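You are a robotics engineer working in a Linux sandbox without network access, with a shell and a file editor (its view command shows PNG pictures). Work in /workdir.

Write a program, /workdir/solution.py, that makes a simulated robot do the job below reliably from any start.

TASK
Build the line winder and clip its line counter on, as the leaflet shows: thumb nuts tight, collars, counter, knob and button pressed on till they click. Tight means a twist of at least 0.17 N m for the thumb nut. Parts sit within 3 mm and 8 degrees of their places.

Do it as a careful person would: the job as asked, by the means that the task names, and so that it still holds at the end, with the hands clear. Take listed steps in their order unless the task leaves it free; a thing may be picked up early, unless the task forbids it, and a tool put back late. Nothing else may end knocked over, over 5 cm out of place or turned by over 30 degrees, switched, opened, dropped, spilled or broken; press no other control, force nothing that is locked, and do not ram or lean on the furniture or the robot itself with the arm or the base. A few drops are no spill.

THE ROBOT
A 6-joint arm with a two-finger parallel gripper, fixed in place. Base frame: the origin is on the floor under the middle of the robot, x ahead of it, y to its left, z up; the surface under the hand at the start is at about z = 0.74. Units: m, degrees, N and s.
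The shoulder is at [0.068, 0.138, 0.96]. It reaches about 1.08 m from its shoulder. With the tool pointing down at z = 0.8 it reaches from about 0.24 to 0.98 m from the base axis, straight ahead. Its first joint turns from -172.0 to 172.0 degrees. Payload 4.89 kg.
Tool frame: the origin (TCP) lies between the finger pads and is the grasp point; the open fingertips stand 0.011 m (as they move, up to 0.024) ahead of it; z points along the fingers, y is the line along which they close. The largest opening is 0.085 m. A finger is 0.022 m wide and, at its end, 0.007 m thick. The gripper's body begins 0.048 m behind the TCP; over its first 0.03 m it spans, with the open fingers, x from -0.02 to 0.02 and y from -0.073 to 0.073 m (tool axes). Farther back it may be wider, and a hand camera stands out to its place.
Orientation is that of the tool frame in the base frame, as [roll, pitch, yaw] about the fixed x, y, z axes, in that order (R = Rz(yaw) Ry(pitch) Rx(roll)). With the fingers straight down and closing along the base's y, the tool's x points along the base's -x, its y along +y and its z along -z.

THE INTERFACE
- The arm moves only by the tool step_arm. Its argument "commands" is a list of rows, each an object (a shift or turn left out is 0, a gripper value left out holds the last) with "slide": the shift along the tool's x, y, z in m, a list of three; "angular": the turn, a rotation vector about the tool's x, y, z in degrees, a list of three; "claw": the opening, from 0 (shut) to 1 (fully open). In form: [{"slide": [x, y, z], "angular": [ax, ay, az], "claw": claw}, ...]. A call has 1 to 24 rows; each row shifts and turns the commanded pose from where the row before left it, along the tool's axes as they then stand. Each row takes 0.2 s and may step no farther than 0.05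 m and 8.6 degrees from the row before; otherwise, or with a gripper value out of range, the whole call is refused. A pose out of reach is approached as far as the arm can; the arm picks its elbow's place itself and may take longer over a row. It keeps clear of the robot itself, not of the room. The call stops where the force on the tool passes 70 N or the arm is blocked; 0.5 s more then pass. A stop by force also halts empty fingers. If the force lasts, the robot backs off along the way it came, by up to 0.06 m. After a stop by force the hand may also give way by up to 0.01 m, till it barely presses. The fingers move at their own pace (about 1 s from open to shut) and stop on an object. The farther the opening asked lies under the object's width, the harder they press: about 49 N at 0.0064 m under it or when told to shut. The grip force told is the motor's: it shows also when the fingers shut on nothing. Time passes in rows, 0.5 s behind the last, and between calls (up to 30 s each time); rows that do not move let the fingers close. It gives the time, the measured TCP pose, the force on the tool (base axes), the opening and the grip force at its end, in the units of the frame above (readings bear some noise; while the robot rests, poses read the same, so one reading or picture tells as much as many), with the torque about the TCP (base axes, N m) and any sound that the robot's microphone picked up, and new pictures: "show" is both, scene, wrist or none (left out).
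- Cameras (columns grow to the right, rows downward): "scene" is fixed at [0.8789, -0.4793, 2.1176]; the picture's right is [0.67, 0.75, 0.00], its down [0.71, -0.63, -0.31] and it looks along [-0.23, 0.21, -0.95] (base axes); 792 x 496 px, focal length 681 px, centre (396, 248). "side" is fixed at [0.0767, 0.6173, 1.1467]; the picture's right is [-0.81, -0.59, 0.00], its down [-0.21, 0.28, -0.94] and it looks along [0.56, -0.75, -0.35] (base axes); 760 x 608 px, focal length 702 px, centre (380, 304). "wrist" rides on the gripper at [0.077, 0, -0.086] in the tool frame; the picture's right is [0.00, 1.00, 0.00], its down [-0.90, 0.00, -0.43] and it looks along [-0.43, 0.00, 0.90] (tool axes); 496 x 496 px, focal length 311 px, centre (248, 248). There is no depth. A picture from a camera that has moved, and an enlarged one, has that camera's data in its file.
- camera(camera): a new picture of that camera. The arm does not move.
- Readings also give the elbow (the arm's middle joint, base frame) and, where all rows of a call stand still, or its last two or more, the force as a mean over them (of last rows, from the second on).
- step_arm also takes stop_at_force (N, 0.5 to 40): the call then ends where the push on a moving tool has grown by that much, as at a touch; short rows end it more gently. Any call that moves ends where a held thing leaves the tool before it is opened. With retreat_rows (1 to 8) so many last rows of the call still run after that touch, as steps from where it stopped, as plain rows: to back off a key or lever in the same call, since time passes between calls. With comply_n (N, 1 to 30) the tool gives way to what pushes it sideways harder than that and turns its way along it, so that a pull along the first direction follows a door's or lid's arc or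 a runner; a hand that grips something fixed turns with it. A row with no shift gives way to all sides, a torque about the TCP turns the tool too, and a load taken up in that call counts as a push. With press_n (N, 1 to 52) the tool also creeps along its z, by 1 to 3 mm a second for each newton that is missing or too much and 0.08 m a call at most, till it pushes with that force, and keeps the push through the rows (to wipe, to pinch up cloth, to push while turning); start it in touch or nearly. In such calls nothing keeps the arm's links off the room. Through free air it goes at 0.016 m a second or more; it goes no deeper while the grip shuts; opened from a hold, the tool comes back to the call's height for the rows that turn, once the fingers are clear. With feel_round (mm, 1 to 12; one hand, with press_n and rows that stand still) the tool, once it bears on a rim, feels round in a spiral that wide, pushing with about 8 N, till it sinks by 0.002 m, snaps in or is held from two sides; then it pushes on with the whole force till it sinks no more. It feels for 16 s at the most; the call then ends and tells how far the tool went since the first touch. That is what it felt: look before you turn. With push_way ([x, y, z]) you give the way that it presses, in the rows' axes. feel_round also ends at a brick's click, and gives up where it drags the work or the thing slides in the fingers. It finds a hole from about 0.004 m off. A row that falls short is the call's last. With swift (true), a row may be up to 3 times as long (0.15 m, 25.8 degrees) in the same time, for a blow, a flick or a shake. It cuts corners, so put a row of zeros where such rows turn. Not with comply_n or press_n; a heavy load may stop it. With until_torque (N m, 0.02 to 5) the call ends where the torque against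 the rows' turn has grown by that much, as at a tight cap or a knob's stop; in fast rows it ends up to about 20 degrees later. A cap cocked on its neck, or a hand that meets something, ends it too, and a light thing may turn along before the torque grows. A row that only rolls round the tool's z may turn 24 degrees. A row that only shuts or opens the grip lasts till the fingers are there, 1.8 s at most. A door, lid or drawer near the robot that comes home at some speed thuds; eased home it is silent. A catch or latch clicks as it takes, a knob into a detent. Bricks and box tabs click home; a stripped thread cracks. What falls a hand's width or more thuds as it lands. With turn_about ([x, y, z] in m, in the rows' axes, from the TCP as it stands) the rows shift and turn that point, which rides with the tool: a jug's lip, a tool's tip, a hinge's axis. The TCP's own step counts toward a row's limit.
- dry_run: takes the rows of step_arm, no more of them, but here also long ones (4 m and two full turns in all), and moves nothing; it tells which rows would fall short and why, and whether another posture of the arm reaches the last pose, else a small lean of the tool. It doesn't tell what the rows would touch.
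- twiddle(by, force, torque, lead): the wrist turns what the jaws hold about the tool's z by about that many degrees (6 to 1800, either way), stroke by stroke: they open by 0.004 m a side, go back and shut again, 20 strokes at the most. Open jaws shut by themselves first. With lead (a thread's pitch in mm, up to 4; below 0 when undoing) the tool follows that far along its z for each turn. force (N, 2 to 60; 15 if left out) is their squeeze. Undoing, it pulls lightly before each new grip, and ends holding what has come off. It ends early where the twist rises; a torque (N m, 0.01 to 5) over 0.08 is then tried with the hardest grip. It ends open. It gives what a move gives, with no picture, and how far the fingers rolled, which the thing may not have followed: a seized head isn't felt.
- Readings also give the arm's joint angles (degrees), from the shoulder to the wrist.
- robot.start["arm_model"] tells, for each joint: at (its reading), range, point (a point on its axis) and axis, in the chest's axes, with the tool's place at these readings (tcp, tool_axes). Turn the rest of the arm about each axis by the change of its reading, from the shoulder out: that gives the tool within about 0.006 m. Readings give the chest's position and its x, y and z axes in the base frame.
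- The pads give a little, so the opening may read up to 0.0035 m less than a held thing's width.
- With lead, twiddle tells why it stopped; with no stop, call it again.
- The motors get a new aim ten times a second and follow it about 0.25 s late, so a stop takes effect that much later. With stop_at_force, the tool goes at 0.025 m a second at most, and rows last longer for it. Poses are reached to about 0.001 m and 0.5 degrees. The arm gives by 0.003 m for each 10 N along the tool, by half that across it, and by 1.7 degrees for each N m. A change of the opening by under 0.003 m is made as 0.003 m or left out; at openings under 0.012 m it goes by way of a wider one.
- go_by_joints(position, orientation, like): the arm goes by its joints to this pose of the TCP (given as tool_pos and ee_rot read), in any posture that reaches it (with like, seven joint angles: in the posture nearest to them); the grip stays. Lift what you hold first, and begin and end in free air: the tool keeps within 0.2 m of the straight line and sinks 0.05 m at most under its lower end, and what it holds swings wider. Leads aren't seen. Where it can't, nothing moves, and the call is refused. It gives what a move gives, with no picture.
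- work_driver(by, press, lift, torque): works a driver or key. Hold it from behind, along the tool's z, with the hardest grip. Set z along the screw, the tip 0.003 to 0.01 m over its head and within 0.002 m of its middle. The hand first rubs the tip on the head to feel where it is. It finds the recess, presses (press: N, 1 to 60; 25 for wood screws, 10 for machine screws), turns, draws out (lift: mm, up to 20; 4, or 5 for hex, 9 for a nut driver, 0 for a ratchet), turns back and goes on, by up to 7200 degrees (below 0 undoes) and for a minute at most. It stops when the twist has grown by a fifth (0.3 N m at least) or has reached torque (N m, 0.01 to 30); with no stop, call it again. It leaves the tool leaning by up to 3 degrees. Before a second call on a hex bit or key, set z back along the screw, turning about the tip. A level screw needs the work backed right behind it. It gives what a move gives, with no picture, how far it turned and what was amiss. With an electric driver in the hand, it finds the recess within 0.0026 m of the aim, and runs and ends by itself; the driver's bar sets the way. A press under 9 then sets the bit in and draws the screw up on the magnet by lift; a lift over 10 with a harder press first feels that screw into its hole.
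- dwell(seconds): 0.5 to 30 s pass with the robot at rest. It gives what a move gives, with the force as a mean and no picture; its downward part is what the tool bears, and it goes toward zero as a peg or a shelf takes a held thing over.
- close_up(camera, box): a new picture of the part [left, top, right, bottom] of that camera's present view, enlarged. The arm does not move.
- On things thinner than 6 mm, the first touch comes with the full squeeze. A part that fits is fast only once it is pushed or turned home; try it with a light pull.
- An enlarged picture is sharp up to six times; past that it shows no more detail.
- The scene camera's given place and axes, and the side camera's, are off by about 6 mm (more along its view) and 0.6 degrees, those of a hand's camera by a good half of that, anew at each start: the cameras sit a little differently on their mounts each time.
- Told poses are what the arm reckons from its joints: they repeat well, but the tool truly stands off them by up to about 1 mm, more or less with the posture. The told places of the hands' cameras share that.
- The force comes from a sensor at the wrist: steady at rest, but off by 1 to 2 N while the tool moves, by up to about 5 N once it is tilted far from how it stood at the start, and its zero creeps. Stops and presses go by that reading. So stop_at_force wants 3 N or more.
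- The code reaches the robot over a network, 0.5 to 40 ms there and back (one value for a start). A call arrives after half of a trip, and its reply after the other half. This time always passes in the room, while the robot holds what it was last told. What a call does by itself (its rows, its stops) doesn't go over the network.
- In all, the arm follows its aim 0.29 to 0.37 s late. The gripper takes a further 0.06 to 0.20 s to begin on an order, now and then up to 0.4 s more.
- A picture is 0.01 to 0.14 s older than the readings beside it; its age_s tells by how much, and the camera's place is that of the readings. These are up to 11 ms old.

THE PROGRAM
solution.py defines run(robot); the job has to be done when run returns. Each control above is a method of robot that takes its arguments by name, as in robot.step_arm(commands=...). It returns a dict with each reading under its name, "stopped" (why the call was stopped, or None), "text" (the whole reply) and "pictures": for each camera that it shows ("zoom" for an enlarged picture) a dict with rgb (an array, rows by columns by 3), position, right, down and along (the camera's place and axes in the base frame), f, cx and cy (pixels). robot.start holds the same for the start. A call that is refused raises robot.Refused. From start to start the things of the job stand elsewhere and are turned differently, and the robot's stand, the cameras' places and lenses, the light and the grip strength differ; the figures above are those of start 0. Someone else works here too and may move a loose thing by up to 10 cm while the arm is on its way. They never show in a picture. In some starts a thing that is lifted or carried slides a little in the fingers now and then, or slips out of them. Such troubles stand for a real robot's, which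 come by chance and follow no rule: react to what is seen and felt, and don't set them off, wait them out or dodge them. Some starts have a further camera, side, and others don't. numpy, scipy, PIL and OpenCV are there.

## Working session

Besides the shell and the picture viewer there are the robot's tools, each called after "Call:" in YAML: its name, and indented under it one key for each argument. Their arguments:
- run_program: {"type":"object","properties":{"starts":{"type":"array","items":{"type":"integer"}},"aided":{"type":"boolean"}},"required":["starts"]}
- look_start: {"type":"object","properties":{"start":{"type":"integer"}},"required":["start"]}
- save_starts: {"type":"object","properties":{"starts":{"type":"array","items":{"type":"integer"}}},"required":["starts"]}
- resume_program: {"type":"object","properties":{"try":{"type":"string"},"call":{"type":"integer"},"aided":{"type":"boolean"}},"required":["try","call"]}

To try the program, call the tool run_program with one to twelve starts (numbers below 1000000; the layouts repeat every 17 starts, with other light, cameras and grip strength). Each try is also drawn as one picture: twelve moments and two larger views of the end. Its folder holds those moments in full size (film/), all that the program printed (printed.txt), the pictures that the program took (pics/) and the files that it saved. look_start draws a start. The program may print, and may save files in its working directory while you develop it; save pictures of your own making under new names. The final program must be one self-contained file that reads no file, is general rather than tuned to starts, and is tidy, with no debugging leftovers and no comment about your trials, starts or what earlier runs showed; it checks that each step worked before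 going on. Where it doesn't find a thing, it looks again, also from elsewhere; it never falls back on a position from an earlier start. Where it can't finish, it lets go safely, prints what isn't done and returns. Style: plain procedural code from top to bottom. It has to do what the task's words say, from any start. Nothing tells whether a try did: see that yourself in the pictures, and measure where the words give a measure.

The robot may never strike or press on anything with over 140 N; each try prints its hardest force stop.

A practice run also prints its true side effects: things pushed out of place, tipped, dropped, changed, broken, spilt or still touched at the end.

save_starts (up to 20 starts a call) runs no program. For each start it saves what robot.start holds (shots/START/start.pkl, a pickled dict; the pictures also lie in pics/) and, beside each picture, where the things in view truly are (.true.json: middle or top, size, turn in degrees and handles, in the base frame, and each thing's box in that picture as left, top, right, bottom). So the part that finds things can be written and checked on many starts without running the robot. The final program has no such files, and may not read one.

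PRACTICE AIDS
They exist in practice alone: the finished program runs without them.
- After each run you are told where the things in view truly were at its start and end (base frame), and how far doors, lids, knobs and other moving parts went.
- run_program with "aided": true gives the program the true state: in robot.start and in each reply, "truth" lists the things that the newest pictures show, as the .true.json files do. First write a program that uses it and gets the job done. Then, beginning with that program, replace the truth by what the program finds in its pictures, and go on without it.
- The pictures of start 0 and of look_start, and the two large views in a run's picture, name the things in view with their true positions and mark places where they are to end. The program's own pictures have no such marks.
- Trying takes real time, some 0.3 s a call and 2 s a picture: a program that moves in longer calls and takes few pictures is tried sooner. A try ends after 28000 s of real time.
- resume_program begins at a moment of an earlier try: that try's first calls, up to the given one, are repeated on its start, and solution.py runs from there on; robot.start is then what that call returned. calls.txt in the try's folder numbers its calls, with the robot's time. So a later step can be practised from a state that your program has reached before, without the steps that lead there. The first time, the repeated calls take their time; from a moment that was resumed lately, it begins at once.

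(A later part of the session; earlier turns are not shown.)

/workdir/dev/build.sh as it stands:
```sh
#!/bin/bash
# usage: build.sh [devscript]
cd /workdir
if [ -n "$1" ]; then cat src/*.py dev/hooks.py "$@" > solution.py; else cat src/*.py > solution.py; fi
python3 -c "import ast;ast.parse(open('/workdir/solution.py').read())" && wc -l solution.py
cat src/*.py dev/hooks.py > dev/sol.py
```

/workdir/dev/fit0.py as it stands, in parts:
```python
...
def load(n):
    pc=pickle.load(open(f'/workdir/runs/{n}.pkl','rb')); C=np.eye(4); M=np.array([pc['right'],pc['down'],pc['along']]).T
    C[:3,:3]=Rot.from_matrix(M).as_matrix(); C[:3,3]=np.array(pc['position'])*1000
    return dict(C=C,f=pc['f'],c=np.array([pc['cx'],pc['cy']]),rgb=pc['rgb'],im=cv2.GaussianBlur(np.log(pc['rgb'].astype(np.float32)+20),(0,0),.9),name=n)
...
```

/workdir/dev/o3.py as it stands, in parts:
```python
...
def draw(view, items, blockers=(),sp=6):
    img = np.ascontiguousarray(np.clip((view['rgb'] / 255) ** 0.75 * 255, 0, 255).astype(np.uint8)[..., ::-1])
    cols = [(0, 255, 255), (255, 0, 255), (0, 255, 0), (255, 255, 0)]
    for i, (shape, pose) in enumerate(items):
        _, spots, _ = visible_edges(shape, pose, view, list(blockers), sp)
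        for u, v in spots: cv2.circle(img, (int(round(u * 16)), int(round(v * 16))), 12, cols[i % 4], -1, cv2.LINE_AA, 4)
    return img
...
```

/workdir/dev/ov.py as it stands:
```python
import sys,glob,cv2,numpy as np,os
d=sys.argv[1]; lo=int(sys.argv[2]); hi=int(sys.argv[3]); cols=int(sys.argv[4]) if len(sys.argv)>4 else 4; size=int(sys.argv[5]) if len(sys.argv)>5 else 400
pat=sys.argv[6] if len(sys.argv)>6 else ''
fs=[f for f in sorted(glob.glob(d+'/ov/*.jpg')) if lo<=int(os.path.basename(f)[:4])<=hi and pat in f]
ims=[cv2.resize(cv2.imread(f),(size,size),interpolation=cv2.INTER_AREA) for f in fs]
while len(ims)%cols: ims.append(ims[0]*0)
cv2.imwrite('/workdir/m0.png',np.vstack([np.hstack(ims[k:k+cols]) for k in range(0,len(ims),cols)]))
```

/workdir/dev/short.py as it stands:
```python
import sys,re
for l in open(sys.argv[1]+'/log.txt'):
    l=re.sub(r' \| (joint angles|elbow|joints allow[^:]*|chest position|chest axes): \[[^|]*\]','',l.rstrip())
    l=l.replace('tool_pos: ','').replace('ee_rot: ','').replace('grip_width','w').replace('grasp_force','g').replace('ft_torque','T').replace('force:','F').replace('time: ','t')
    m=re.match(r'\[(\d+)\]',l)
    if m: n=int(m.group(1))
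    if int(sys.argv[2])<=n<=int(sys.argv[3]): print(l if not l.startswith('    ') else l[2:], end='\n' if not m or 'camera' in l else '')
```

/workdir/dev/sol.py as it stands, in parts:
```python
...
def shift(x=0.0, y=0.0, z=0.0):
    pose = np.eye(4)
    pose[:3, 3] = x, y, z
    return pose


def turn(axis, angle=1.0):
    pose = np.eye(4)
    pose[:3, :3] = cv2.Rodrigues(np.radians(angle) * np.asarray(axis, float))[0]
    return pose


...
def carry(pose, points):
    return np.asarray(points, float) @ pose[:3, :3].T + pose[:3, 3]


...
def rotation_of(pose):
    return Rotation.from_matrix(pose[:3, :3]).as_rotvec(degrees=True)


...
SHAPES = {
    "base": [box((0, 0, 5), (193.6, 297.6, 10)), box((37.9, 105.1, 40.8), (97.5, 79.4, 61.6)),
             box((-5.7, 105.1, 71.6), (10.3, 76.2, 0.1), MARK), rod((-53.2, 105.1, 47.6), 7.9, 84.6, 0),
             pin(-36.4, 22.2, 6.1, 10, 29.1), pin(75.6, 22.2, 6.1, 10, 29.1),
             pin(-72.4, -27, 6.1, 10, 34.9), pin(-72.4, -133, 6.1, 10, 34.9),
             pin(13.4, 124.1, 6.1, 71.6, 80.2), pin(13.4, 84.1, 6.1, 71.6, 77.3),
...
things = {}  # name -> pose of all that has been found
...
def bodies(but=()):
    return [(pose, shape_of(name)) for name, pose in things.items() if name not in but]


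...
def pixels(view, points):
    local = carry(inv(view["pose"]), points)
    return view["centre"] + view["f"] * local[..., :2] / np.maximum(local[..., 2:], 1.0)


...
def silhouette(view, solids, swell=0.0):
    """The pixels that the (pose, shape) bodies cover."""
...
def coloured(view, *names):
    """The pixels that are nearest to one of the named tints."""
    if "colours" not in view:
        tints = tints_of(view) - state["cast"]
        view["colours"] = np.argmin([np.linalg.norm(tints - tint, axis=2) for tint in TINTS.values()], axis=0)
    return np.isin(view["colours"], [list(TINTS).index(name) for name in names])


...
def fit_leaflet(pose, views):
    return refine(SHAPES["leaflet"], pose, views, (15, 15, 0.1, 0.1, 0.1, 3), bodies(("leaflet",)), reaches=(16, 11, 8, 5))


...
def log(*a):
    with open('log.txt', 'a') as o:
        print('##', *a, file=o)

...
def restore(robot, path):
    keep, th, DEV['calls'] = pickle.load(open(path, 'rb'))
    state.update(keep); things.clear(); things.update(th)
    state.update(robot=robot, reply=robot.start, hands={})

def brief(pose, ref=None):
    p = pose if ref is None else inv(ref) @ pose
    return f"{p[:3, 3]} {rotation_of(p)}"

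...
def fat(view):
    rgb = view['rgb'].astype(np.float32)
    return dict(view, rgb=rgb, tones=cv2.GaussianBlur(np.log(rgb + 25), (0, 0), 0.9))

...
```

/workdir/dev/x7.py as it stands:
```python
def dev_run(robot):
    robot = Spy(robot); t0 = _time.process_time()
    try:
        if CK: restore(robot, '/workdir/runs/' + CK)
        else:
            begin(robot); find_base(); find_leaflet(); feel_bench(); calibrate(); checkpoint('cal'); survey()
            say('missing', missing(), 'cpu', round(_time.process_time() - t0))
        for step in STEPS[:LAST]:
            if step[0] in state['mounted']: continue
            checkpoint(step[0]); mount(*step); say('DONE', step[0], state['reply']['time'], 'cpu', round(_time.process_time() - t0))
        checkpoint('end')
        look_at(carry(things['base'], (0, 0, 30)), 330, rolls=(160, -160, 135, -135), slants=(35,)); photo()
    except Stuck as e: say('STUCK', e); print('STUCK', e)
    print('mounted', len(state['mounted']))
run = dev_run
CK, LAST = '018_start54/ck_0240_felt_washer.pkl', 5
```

```bash
cd /workdir && grep -v "      try" runs/019_start54/say.txt | cut -c1-150; python3 dev/short.py runs/019_start54 244 262 | cut -c1-250; python3 dev/ov.py runs/019_start54 240 330 4 380
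```

```text
[243] locate felt washer fit 0.88 [-2.83  0.54 -0.01] [-0.06 -0.07  1.03]
[247] gripped felt washer 30.0 35.4 [0.5 0.2 1.7] 43.8
[250] in hand felt washer fit 0.58 [-0.36 -0.1   0.37] [-0.   -0.79 -0.05]
[250] slid felt washer fit 0.93 [-7.54 -0.07  9.87] [0.   5.21 0.01]
[251] host felt washer fit 1.00 [0.09 0.59 0.12] [ 0.   -0.   -0.09]
[255] try 0 0 in 1.11 [-99.22   0.32   6.25] [-0.09 -0.32  0.12] [0.  0.3 0.7]
[258] try 1 0 in 1.32 [-98.95  -0.17   6.93] [-0.09 -0.42  0.12] [ 0.4 -0.4  1.1]
[261] try -1 0 in -1.5 [-101.5     0.1    10.17] [ 0.02 -0.42  0.22] [ 1.5 -0.7  0.7]
[264] try 0 1 in 0.26 [-99.93   0.74   7.92] [-0.08 -0.42  0.22] [ 0.9 -1.1  3. ]
[267] try 0 -1 in 0.19 [-99.99  -0.88   8.03] [-0.08 -0.32  0.22] [0.7 0.1 1.3]
[270] in hand felt washer fit 0.24 [ 2.38 -0.05  0.45] [ 0.    0.26 -0.04]
[270] slid felt washer fit 0.43 [ 2.15  0.01 -3.34] [ -0.   -25.88  -0.01]
[271] host felt washer fit 1.00 [0.26 0.79 0.12] [ 0.   -0.   -0.14]
[274] try 0 0 in -2.77 [-96.67  -0.21 -36.32] [ 0.06 -0.3   0.06] [ 1.5 -0.7  1.1]
[279] try 1 1 in -3.62 [-96.68   1.91 -38.67] [ 0.09 -0.1  -0.04] [ 0.3 -0.2  1.6]
[284] try -1 -1 in -2.76 [-96.92  -0.21 -35.66] [-0.08 -0.2   0.15] [1.4 0.5 1.3]
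[287] try 1 -1 in -2.91 [-96.23  -0.78 -37.86] [-0.15 -0.3   0.34] [ 1.1 -0.3  0.2]
[290] try -1 1 in -2.91 [-96.91  -0.35 -36.09] [ 0.23  0.1  -0.13] [-0.4 -1.9  1.2]
[293] try 2 0 in -2.84 [-95.64  -0.   -39.24] [ 0.09 -0.1  -0.04] [ 1.7 -0.2  1.3]
[296] try -2 0 in -3.05 [-97.36  -0.35 -35.29] [ 0.09 -0.1  -0.04] [ 1.6 -0.8  1.7]
[304] locate felt washer fit 0.06 [ 5.27 -2.36  0.  ] [-0.   -0.01 -5.89]
[304] forget felt washer
[307] forget thumb nut 4
[308] identify felt washer fit 0.64 [-264.99 -341.02    4.09] [ 86.1  -34.18 -36.74]
[309] identify thumb nut 4 fit 0.07 [ -52.22 -258.43   -0.06] [  0.01  -0.   -45.04]
[309] STUCK the felt washer can't be gripped where it lies
[244] step_arm {'commands': 2}  t546.8 | [0.9168, 0.08, 0.8045] | [-179.9, 0.1, 136.0] | F [1.0, 0.2, 1.1] | T: [-0.06, 0.15, 0.02] | w: 0.0447 | g: 0.0
[245] step_arm {'commands': 1}  t547.7 | [0.9169, 0.0785, 0.8042] | [-179.9, 0.1, 136.0] | F [0.5, 1.2, 1.2] | T: [-0.19, 0.09, 0.0] | w: 0.0447 | g: 0.1
[246] step_arm {'commands': 5, 'stop_at_force': 7}  t549.4 | [0.9167, 0.0782, 0.7791] | [-179.9, 0.1, 136.0] | F [0.7, 0.4, 1.2] | T: [-0.07, 0.09, 0.02] | w: 0.0447 | g: 0.0
[247] step_arm {'commands': 1}  t550.9 | [0.9167, 0.0782, 0.7793] | [-179.9, 0.1, 136.0] | F [0.5, 0.2, 1.7] | mean F [0.57, 0.27, 1.53] | T: [-0.05, 0.11, 0.02] | w: 0.03 | g: 43.8
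## gripped felt washer 30.0 35.4 [0.5 0.2 1.7] 43.8
[248] step_arm {'commands': 2}  t552.0 | [0.9169, 0.0782, 0.8092] | [-179.9, 0.1, 136.0] | F [0.4, 0.3, 0.1] | T: [-0.02, 0.06, -0.01] | w: 0.03 | g: 44.3
[249] step_arm {'commands': 17}  t556.5 | [0.6285, 0.2802, 0.8271] | [179.9, 0.0, 135.0] | F [0.8, 0.1, 0.8] | T: [-0.02, 0.12, 0.02] | w: 0.03 | g: 44.0
[250] close_up {'camera': 'wrist', 'box': [165, 237, 329, 401]}
## in hand felt washer fit 0.58 [-0.36 -0.1   0.37] [-0.   -0.79 -0.05]
## slid felt washer fit 0.93 [-7.54 -0.07  9.87] [0.   5.21 0.01]
[251] close_up {'camera': 'wrist', 'box': [139, 122, 351, 334]}
## host felt washer fit 1.00 [0.09 0.59 0.12] [ 0.   -0.   -0.09]
[252] step_arm {'commands': 1}  t557.7 | [0.6148, 0.2931, 0.8321] | [179.8, 5.7, 134.8] | F [8.8, -10.3, -1.3] | T: [-0.2, -0.13, 0.0] | w: 0.03 | g: 43.9
[253] step_arm {'commands': 1}  t558.7 | [0.6147, 0.2933, 0.8324] | [179.9, 6.2, 134.8] | F [19.7, -20.5, -2.9] | T: [-0.46, -0.29, -0.01] | w: 0.03 | g: 44.0
[254] step_arm {'commands': 1}  t559.5 | [0.6133, 0.2945, 0.8332] | [179.7, 6.0, 134.7] | F [25.3, -25.3, -0.7] | T: [-0.63, -0.36, -0.02] | w: 0.03 | g: 43.6
[255] step_arm {'commands': 3, 'stop_at_force': 8}  t560.9 | [0.6085, 0.3002, 0.8347] | [179.8, 5.4, 134.9] | F [0.0, 0.3, 0.7] | T: [-0.06, 0.02, 0.02] | w: 0.0303 | g: 43.4 | stopped in row 3: the force on the tool changed by as much as was asked; 
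## try 0 0 in 1.11 [-99.22   0.32   6.25] [-0.09 -0.32  0.12] [0.  0.3 0.7]
[256] step_arm {'commands': 1}  t561.8 | [0.6113, 0.2969, 0.832] | [179.8, 5.4, 134.9] | F [-0.2, 1.0, 0.7] | T: [-0.18, -0.04, 0.02] | w: 0.0303 | g: 44.2
[257] step_arm {'commands': 1}  t562.7 | [0.6112, 0.2969, 0.8332] | [179.8, 5.4, 134.9] | F [0.3, 0.5, 0.5] | T: [-0.11, 0.02, 0.02] | w: 0.0303 | g: 43.7
[258] step_arm {'commands': 2, 'stop_at_force': 8}  t564.1 | [0.608, 0.3, 0.834] | [179.8, 5.5, 134.9] | F [0.4, -0.4, 1.1] | T: [-0.09, -0.05, 0.01] | w: 0.0303 | g: 43.7 | stopped in row 2: the force on the tool changed by as much as was asked; the
## try 1 0 in 1.32 [-98.95  -0.17   6.93] [-0.09 -0.42  0.12] [ 0.4 -0.4  1.1]
[259] step_arm {'commands': 1}  t565.0 | [0.6109, 0.2968, 0.8329] | [179.8, 5.4, 134.9] | F [0.1, 0.2, 0.9] | T: [-0.05, 0.04, 0.01] | w: 0.0303 | g: 43.7
[260] step_arm {'commands': 1}  t565.9 | [0.6107, 0.2968, 0.831] | [179.8, 5.4, 134.9] | F [0.3, 0.2, 0.9] | T: [-0.04, 0.05, 0.0] | w: 0.0303 | g: 43.7
[261] step_arm {'commands': 2, 'stop_at_force': 8}  t567.1 | [0.6102, 0.2982, 0.831] | [179.9, 5.5, 134.8] | F [1.5, -0.7, 0.7] | T: [-0.08, 0.1, 0.0] | w: 0.0303 | g: 43.8 | stopped in row 2: the force on the tool changed by as much as was asked; th
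## try -1 0 in -1.5 [-101.5     0.1    10.17] [ 0.02 -0.42  0.22] [ 1.5 -0.7  0.7]
[262] step_arm {'commands': 1}  t568.0 | [0.6109, 0.2972, 0.8312] | [179.8, 5.4, 134.8] | F [0.4, 0.6, 0.8] | T: [-0.09, 0.07, -0.01] | w: 0.0303 | g: 43.6
```

View /workdir/m0.png

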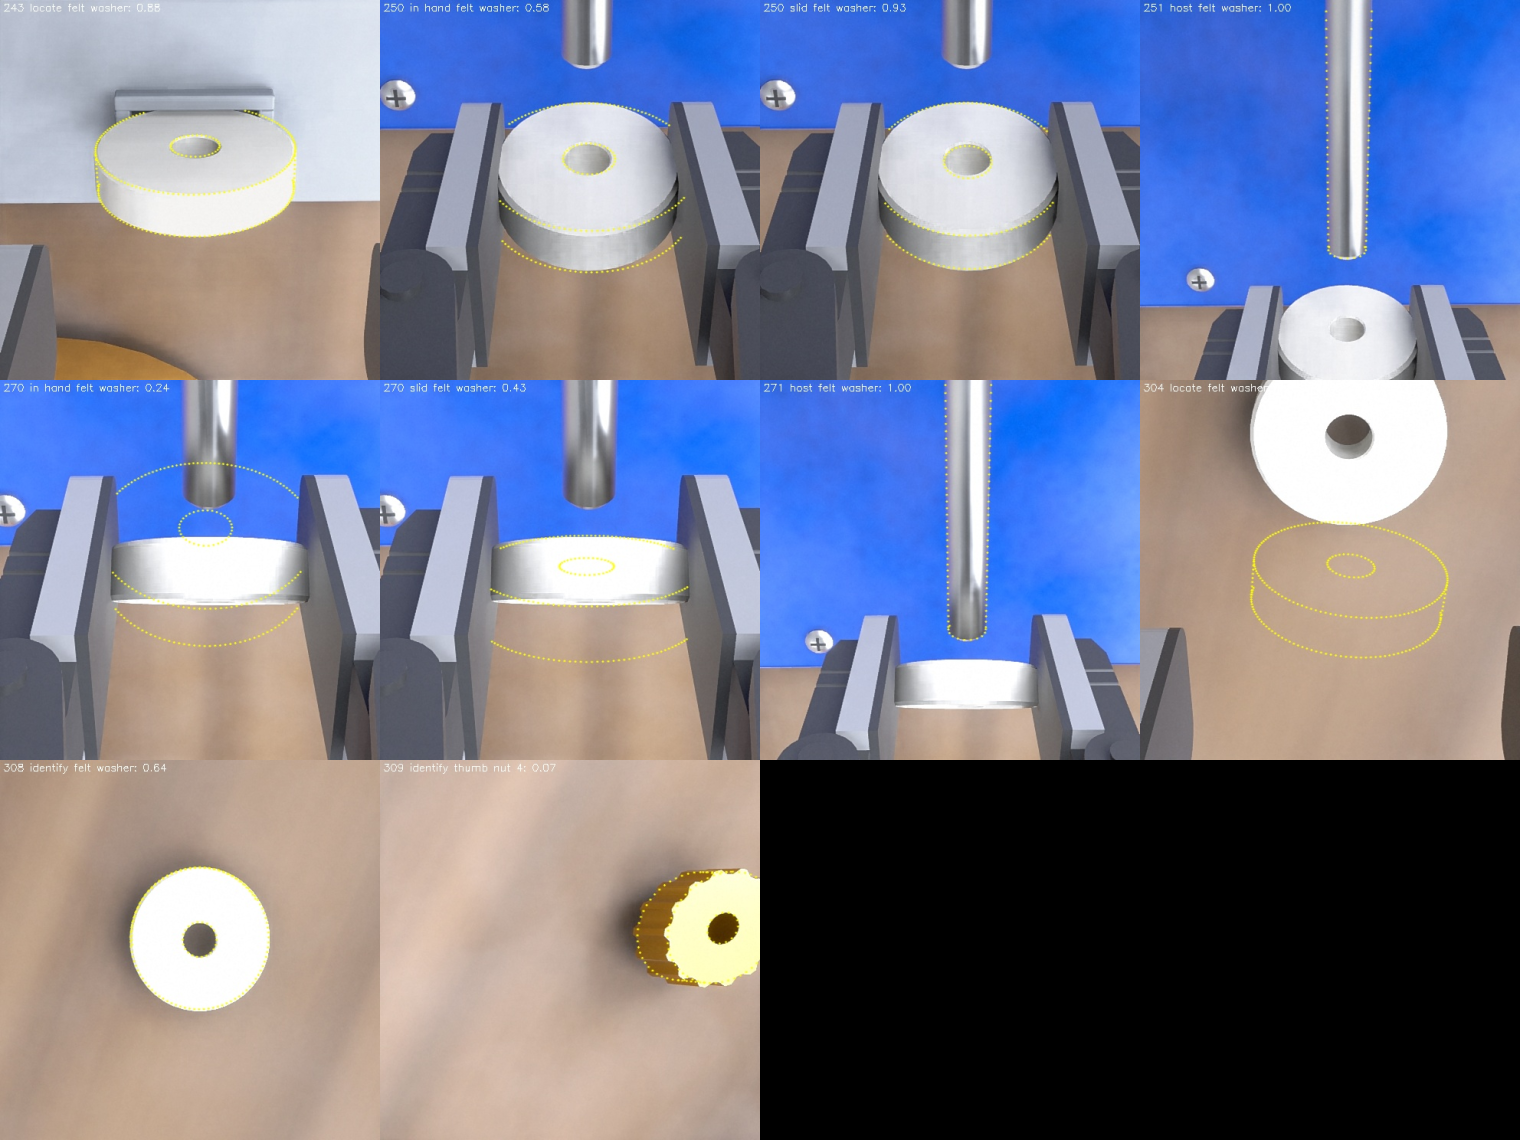

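```bash
cd /workdir && cp src_018/h_mount.py src/h_mount.py && cat > dev/o14.py <<'EOF'
import sys,re,time; sys.path.insert(0,'/workdir/dev')
from o3 import *
class R: start={}
def cover(views):
    base = things["base"]
    sheet = carry(turn(Y, 28.6), list(itertools.product([0], range(-200, 201, 25), (15, 60, 110))))
    apron = np.array([(-15, y, 0) for y in range(-200, 201, 25)])
    points, sign = np.vstack([sheet, apron]), np.r_[np.ones(len(sheet)), -3*np.ones(len(apron))]
    places = carry(base, list(itertools.product(range(90, 240, 10), range(-260, 300, 15), [0])))
    votes=[np.pad(np.where(coloured(view, "wood"), -1.0, 1.0) * ~silhouette(view, bodies(("leaflet",)) + view["hand"], 6), 1) for view in views]
    best=[]
    for yaw in range(-24, 25, 3):
        heading = turn(Z, rotation_of(base)[2] + yaw)
        score = 0
        for view, vote in zip(views, votes):
            u, v = np.clip(pixels(view, places[:, None] + carry(heading, points)) + 1.5, 0, len(vote) - 1).astype(int).transpose(2, 0, 1)
            score = score + vote[v, u] @ sign
        best.append((score.max()/np.abs(sign).sum()/len(views), shift(*places[score.argmax()]) @ heading @ turn(Y, 28.6)))
    return max(best,key=lambda b:b[0])
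ims=[]
for run in sorted(glob.glob('runs/017*')+glob.glob('runs/018*')):
    restore(R, sorted(glob.glob(f'{run}/ck_*cal.pkl'))[0]); things.pop('leaflet',None)
    calls=[int(m) for m in re.findall(r'\[(\d+)\] camera', open(run+'/log.txt').read())]
    get=lambda c: fat(pickle.load(open(f'{run}/views/{c:04d}.pkl','rb')))
    first=[get(c) for c in calls if c<12]; later=[get(c) for c in calls if 24<c][:6]
    t=time.time(); a=cover(first); t=time.time()-t; b=cover(later)
    fa=fit_leaflet(a[1],first); fb=fit_leaflet(b[1],later)
    print(run[5:],len(first),round(t,1),'%.2f %.2f'%(a[0],fa[1]),brief(fa[0],things['base']),'| %.2f %.2f'%(b[0],fb[1]),brief(fb[0],things['base']))
    ims+=[draw(v,[(SHAPES['leaflet'],fa[0]),(SHAPES['leaflet'],fb[0])]) for v in first[-2:]]
sheet(ims,'m0.png',6,290)
EOF
dev/build.sh dev/x7.py; python3 dev/o14.py
```

```text
1671 solution.pyTraceback (most recent call last):
  File "/workdir/dev/o14.py", line 26, in <module>
    t=time.time(); a=cover(first); t=time.time()-t; b=cover(later)
                     ~~~~~^^^^^^^
  File "/workdir/dev/o14.py", line 10, in cover
    votes=[np.pad(np.where(coloured(view, "wood"), -1.0, 1.0) * ~silhouette(view, bodies(("leaflet",)) + view["hand"], 6), 1) for view in views]
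                           ~~~~~~~~^^^^^^^^^^^^^^
  File "/workdir/dev/sol.py", line 830, in coloured
    tints = tints_of(view) - state["cast"]
                             ~~~~~^^^^^^^^
KeyError: 'cast'
```

View /workdir/m0.png

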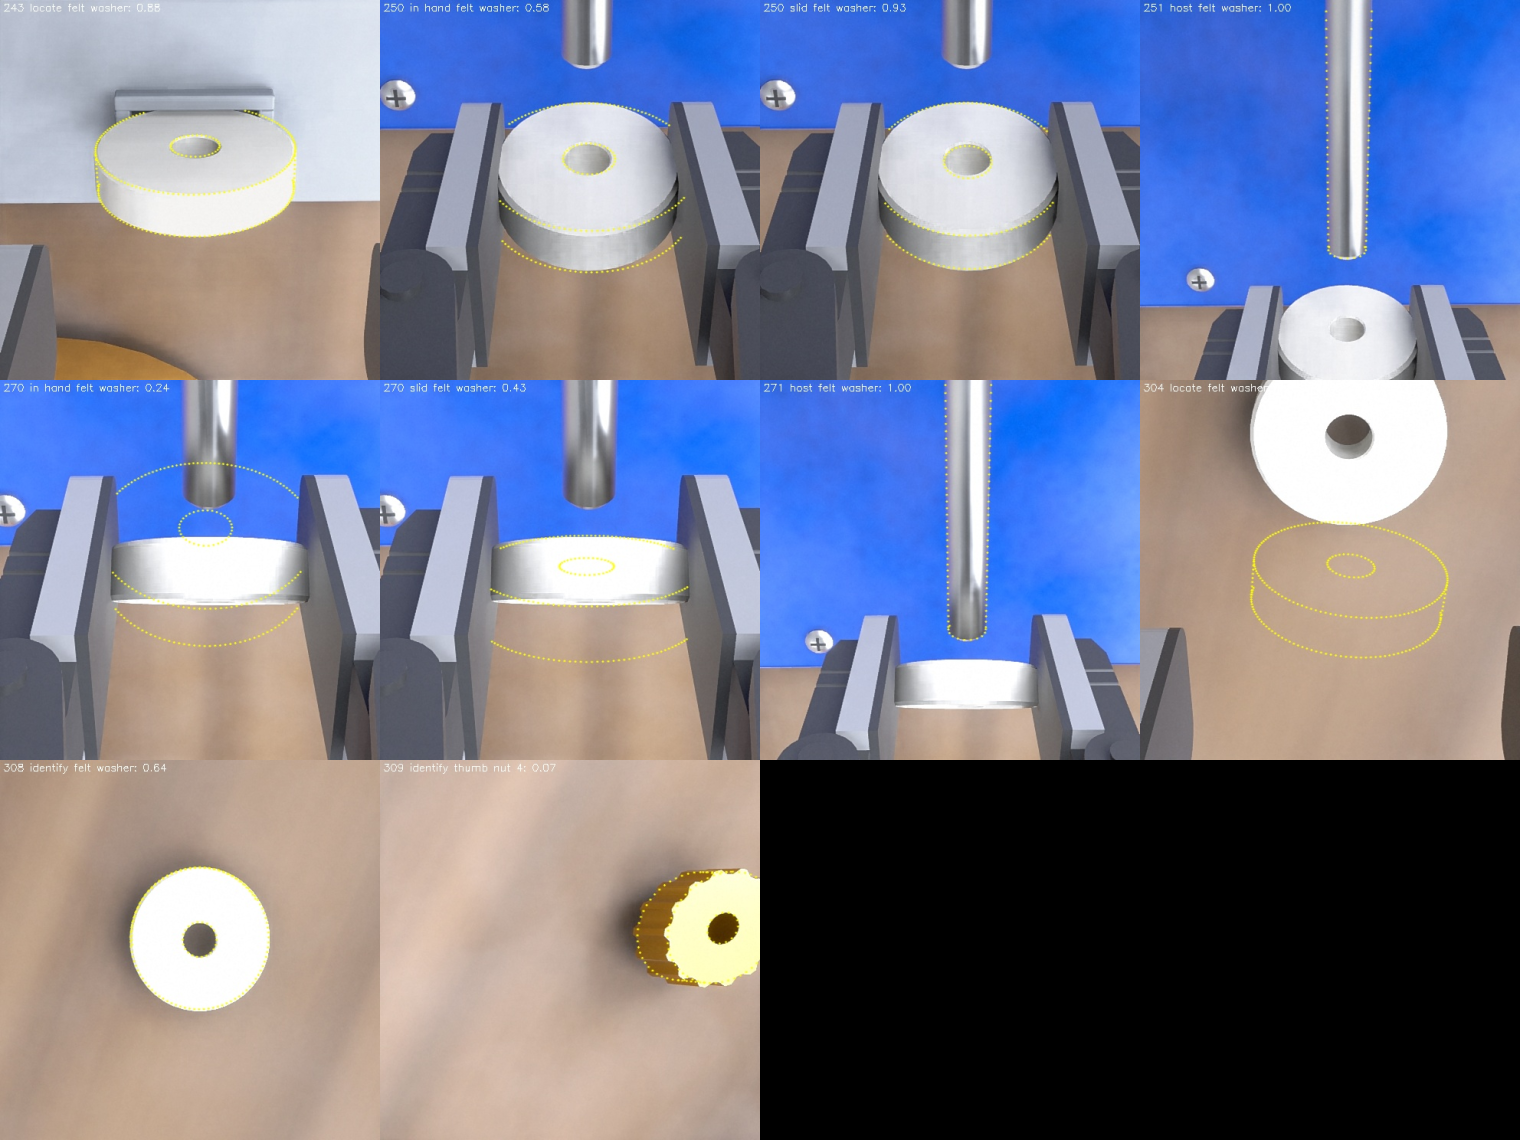

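```bash
cd /workdir && sed -i "s/^    t=time.time(); a=cover/    measure_cast(first[0]); t=time.time(); a=cover/" dev/o14.py && python3 dev/o14.py
```

```text
017_start34 2 0.2 0.94 0.44 [169.34  11.27   0.01] [-0.29 28.61  0.97] | 0.40 0.79 [163.78  17.58   0.1 ] [ 0.2  28.61 -1.13]Traceback (most recent call last):
  File "/workdir/dev/o14.py", line 22, in <module>
    restore(R, sorted(glob.glob(f'{run}/ck_*cal.pkl'))[0]); things.pop('leaflet',None)
               ~~~~~~~~~~~~~~~~~~~~~~~~~~~~~~~~~~~~~~~^^^
IndexError: list index out of range
```

```bash
cd /workdir && sed -i "s/^    restore(R, sorted/    if not glob.glob(f'{run}\/ck_*cal.pkl'): continue\n    restore(R, sorted/" dev/o14.py && python3 dev/o14.py
```

```text
017_start34 2 0.2 0.94 0.44 [169.34  11.27   0.01] [-0.29 28.61  0.97] | 0.40 0.79 [163.78  17.58   0.1 ] [ 0.2  28.61 -1.13]
017_start36 2 0.2 0.86 0.70 [123.22 -63.56   0.04] [-0.41 28.65  1.56] | 0.39 0.65 [123.64 -68.16   0.09] [-0.6  28.7   1.61]
017_start37 2 0.2 0.89 0.73 [164.39  87.16   0.05] [-0.76 28.68  2.63] | 0.42 0.93 [165.58  86.36   0.11] [-0.63 28.57  2.23]
017_start39 2 0.2 0.93 0.85 [177.69  -7.25  -0.07] [ 0.47 28.57 -1.45] | 0.40 0.83 [180.22  -8.45   0.08] [ 0.33 28.63 -1.68]
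018_start52 2 0.2 0.94 0.46 [151.05 -17.26   0.01] [-0.17 28.59  0.69] | 0.37 0.39 [151.48 -90.76  -0.01] [-0.32 28.58  1.42]
018_start54 2 0.2 0.90 0.87 [161.88  90.58   0.05] [-0.74 28.58  2.66] | 0.41 0.77 [165.34  86.02   0.06] [-0.66 28.53  2.29]
018_start57 2 0.2 0.90 0.85 [169.47 -29.    -0.03] [-0.91 28.65  3.59] | 0.36 0.44 [166.82 -29.44   0.06] [-0.72 28.63  2.78]
018_start61 2 0.2 0.91 0.52 [133.62 -44.75   0.05] [ 0.8  28.59 -2.82] | 0.42 0.77 [129.98 -43.69   0.06] [ 0.92 28.64 -3.86]
018_start62 2 0.2 0.88 0.79 [157.58 -43.67  -0.06] [-2.27 28.56  8.46] | 0.47 0.62 [157.28 -44.59   0.1 ] [-2.35 28.65  8.55]
018_start67 2 0.2 0.95 0.54 [166.61  55.59   0.  ] [-0.95 28.58  4.36] | 0.46 0.95 [164.08  51.3    0.13] [-1.07 28.5   3.5 ]
```

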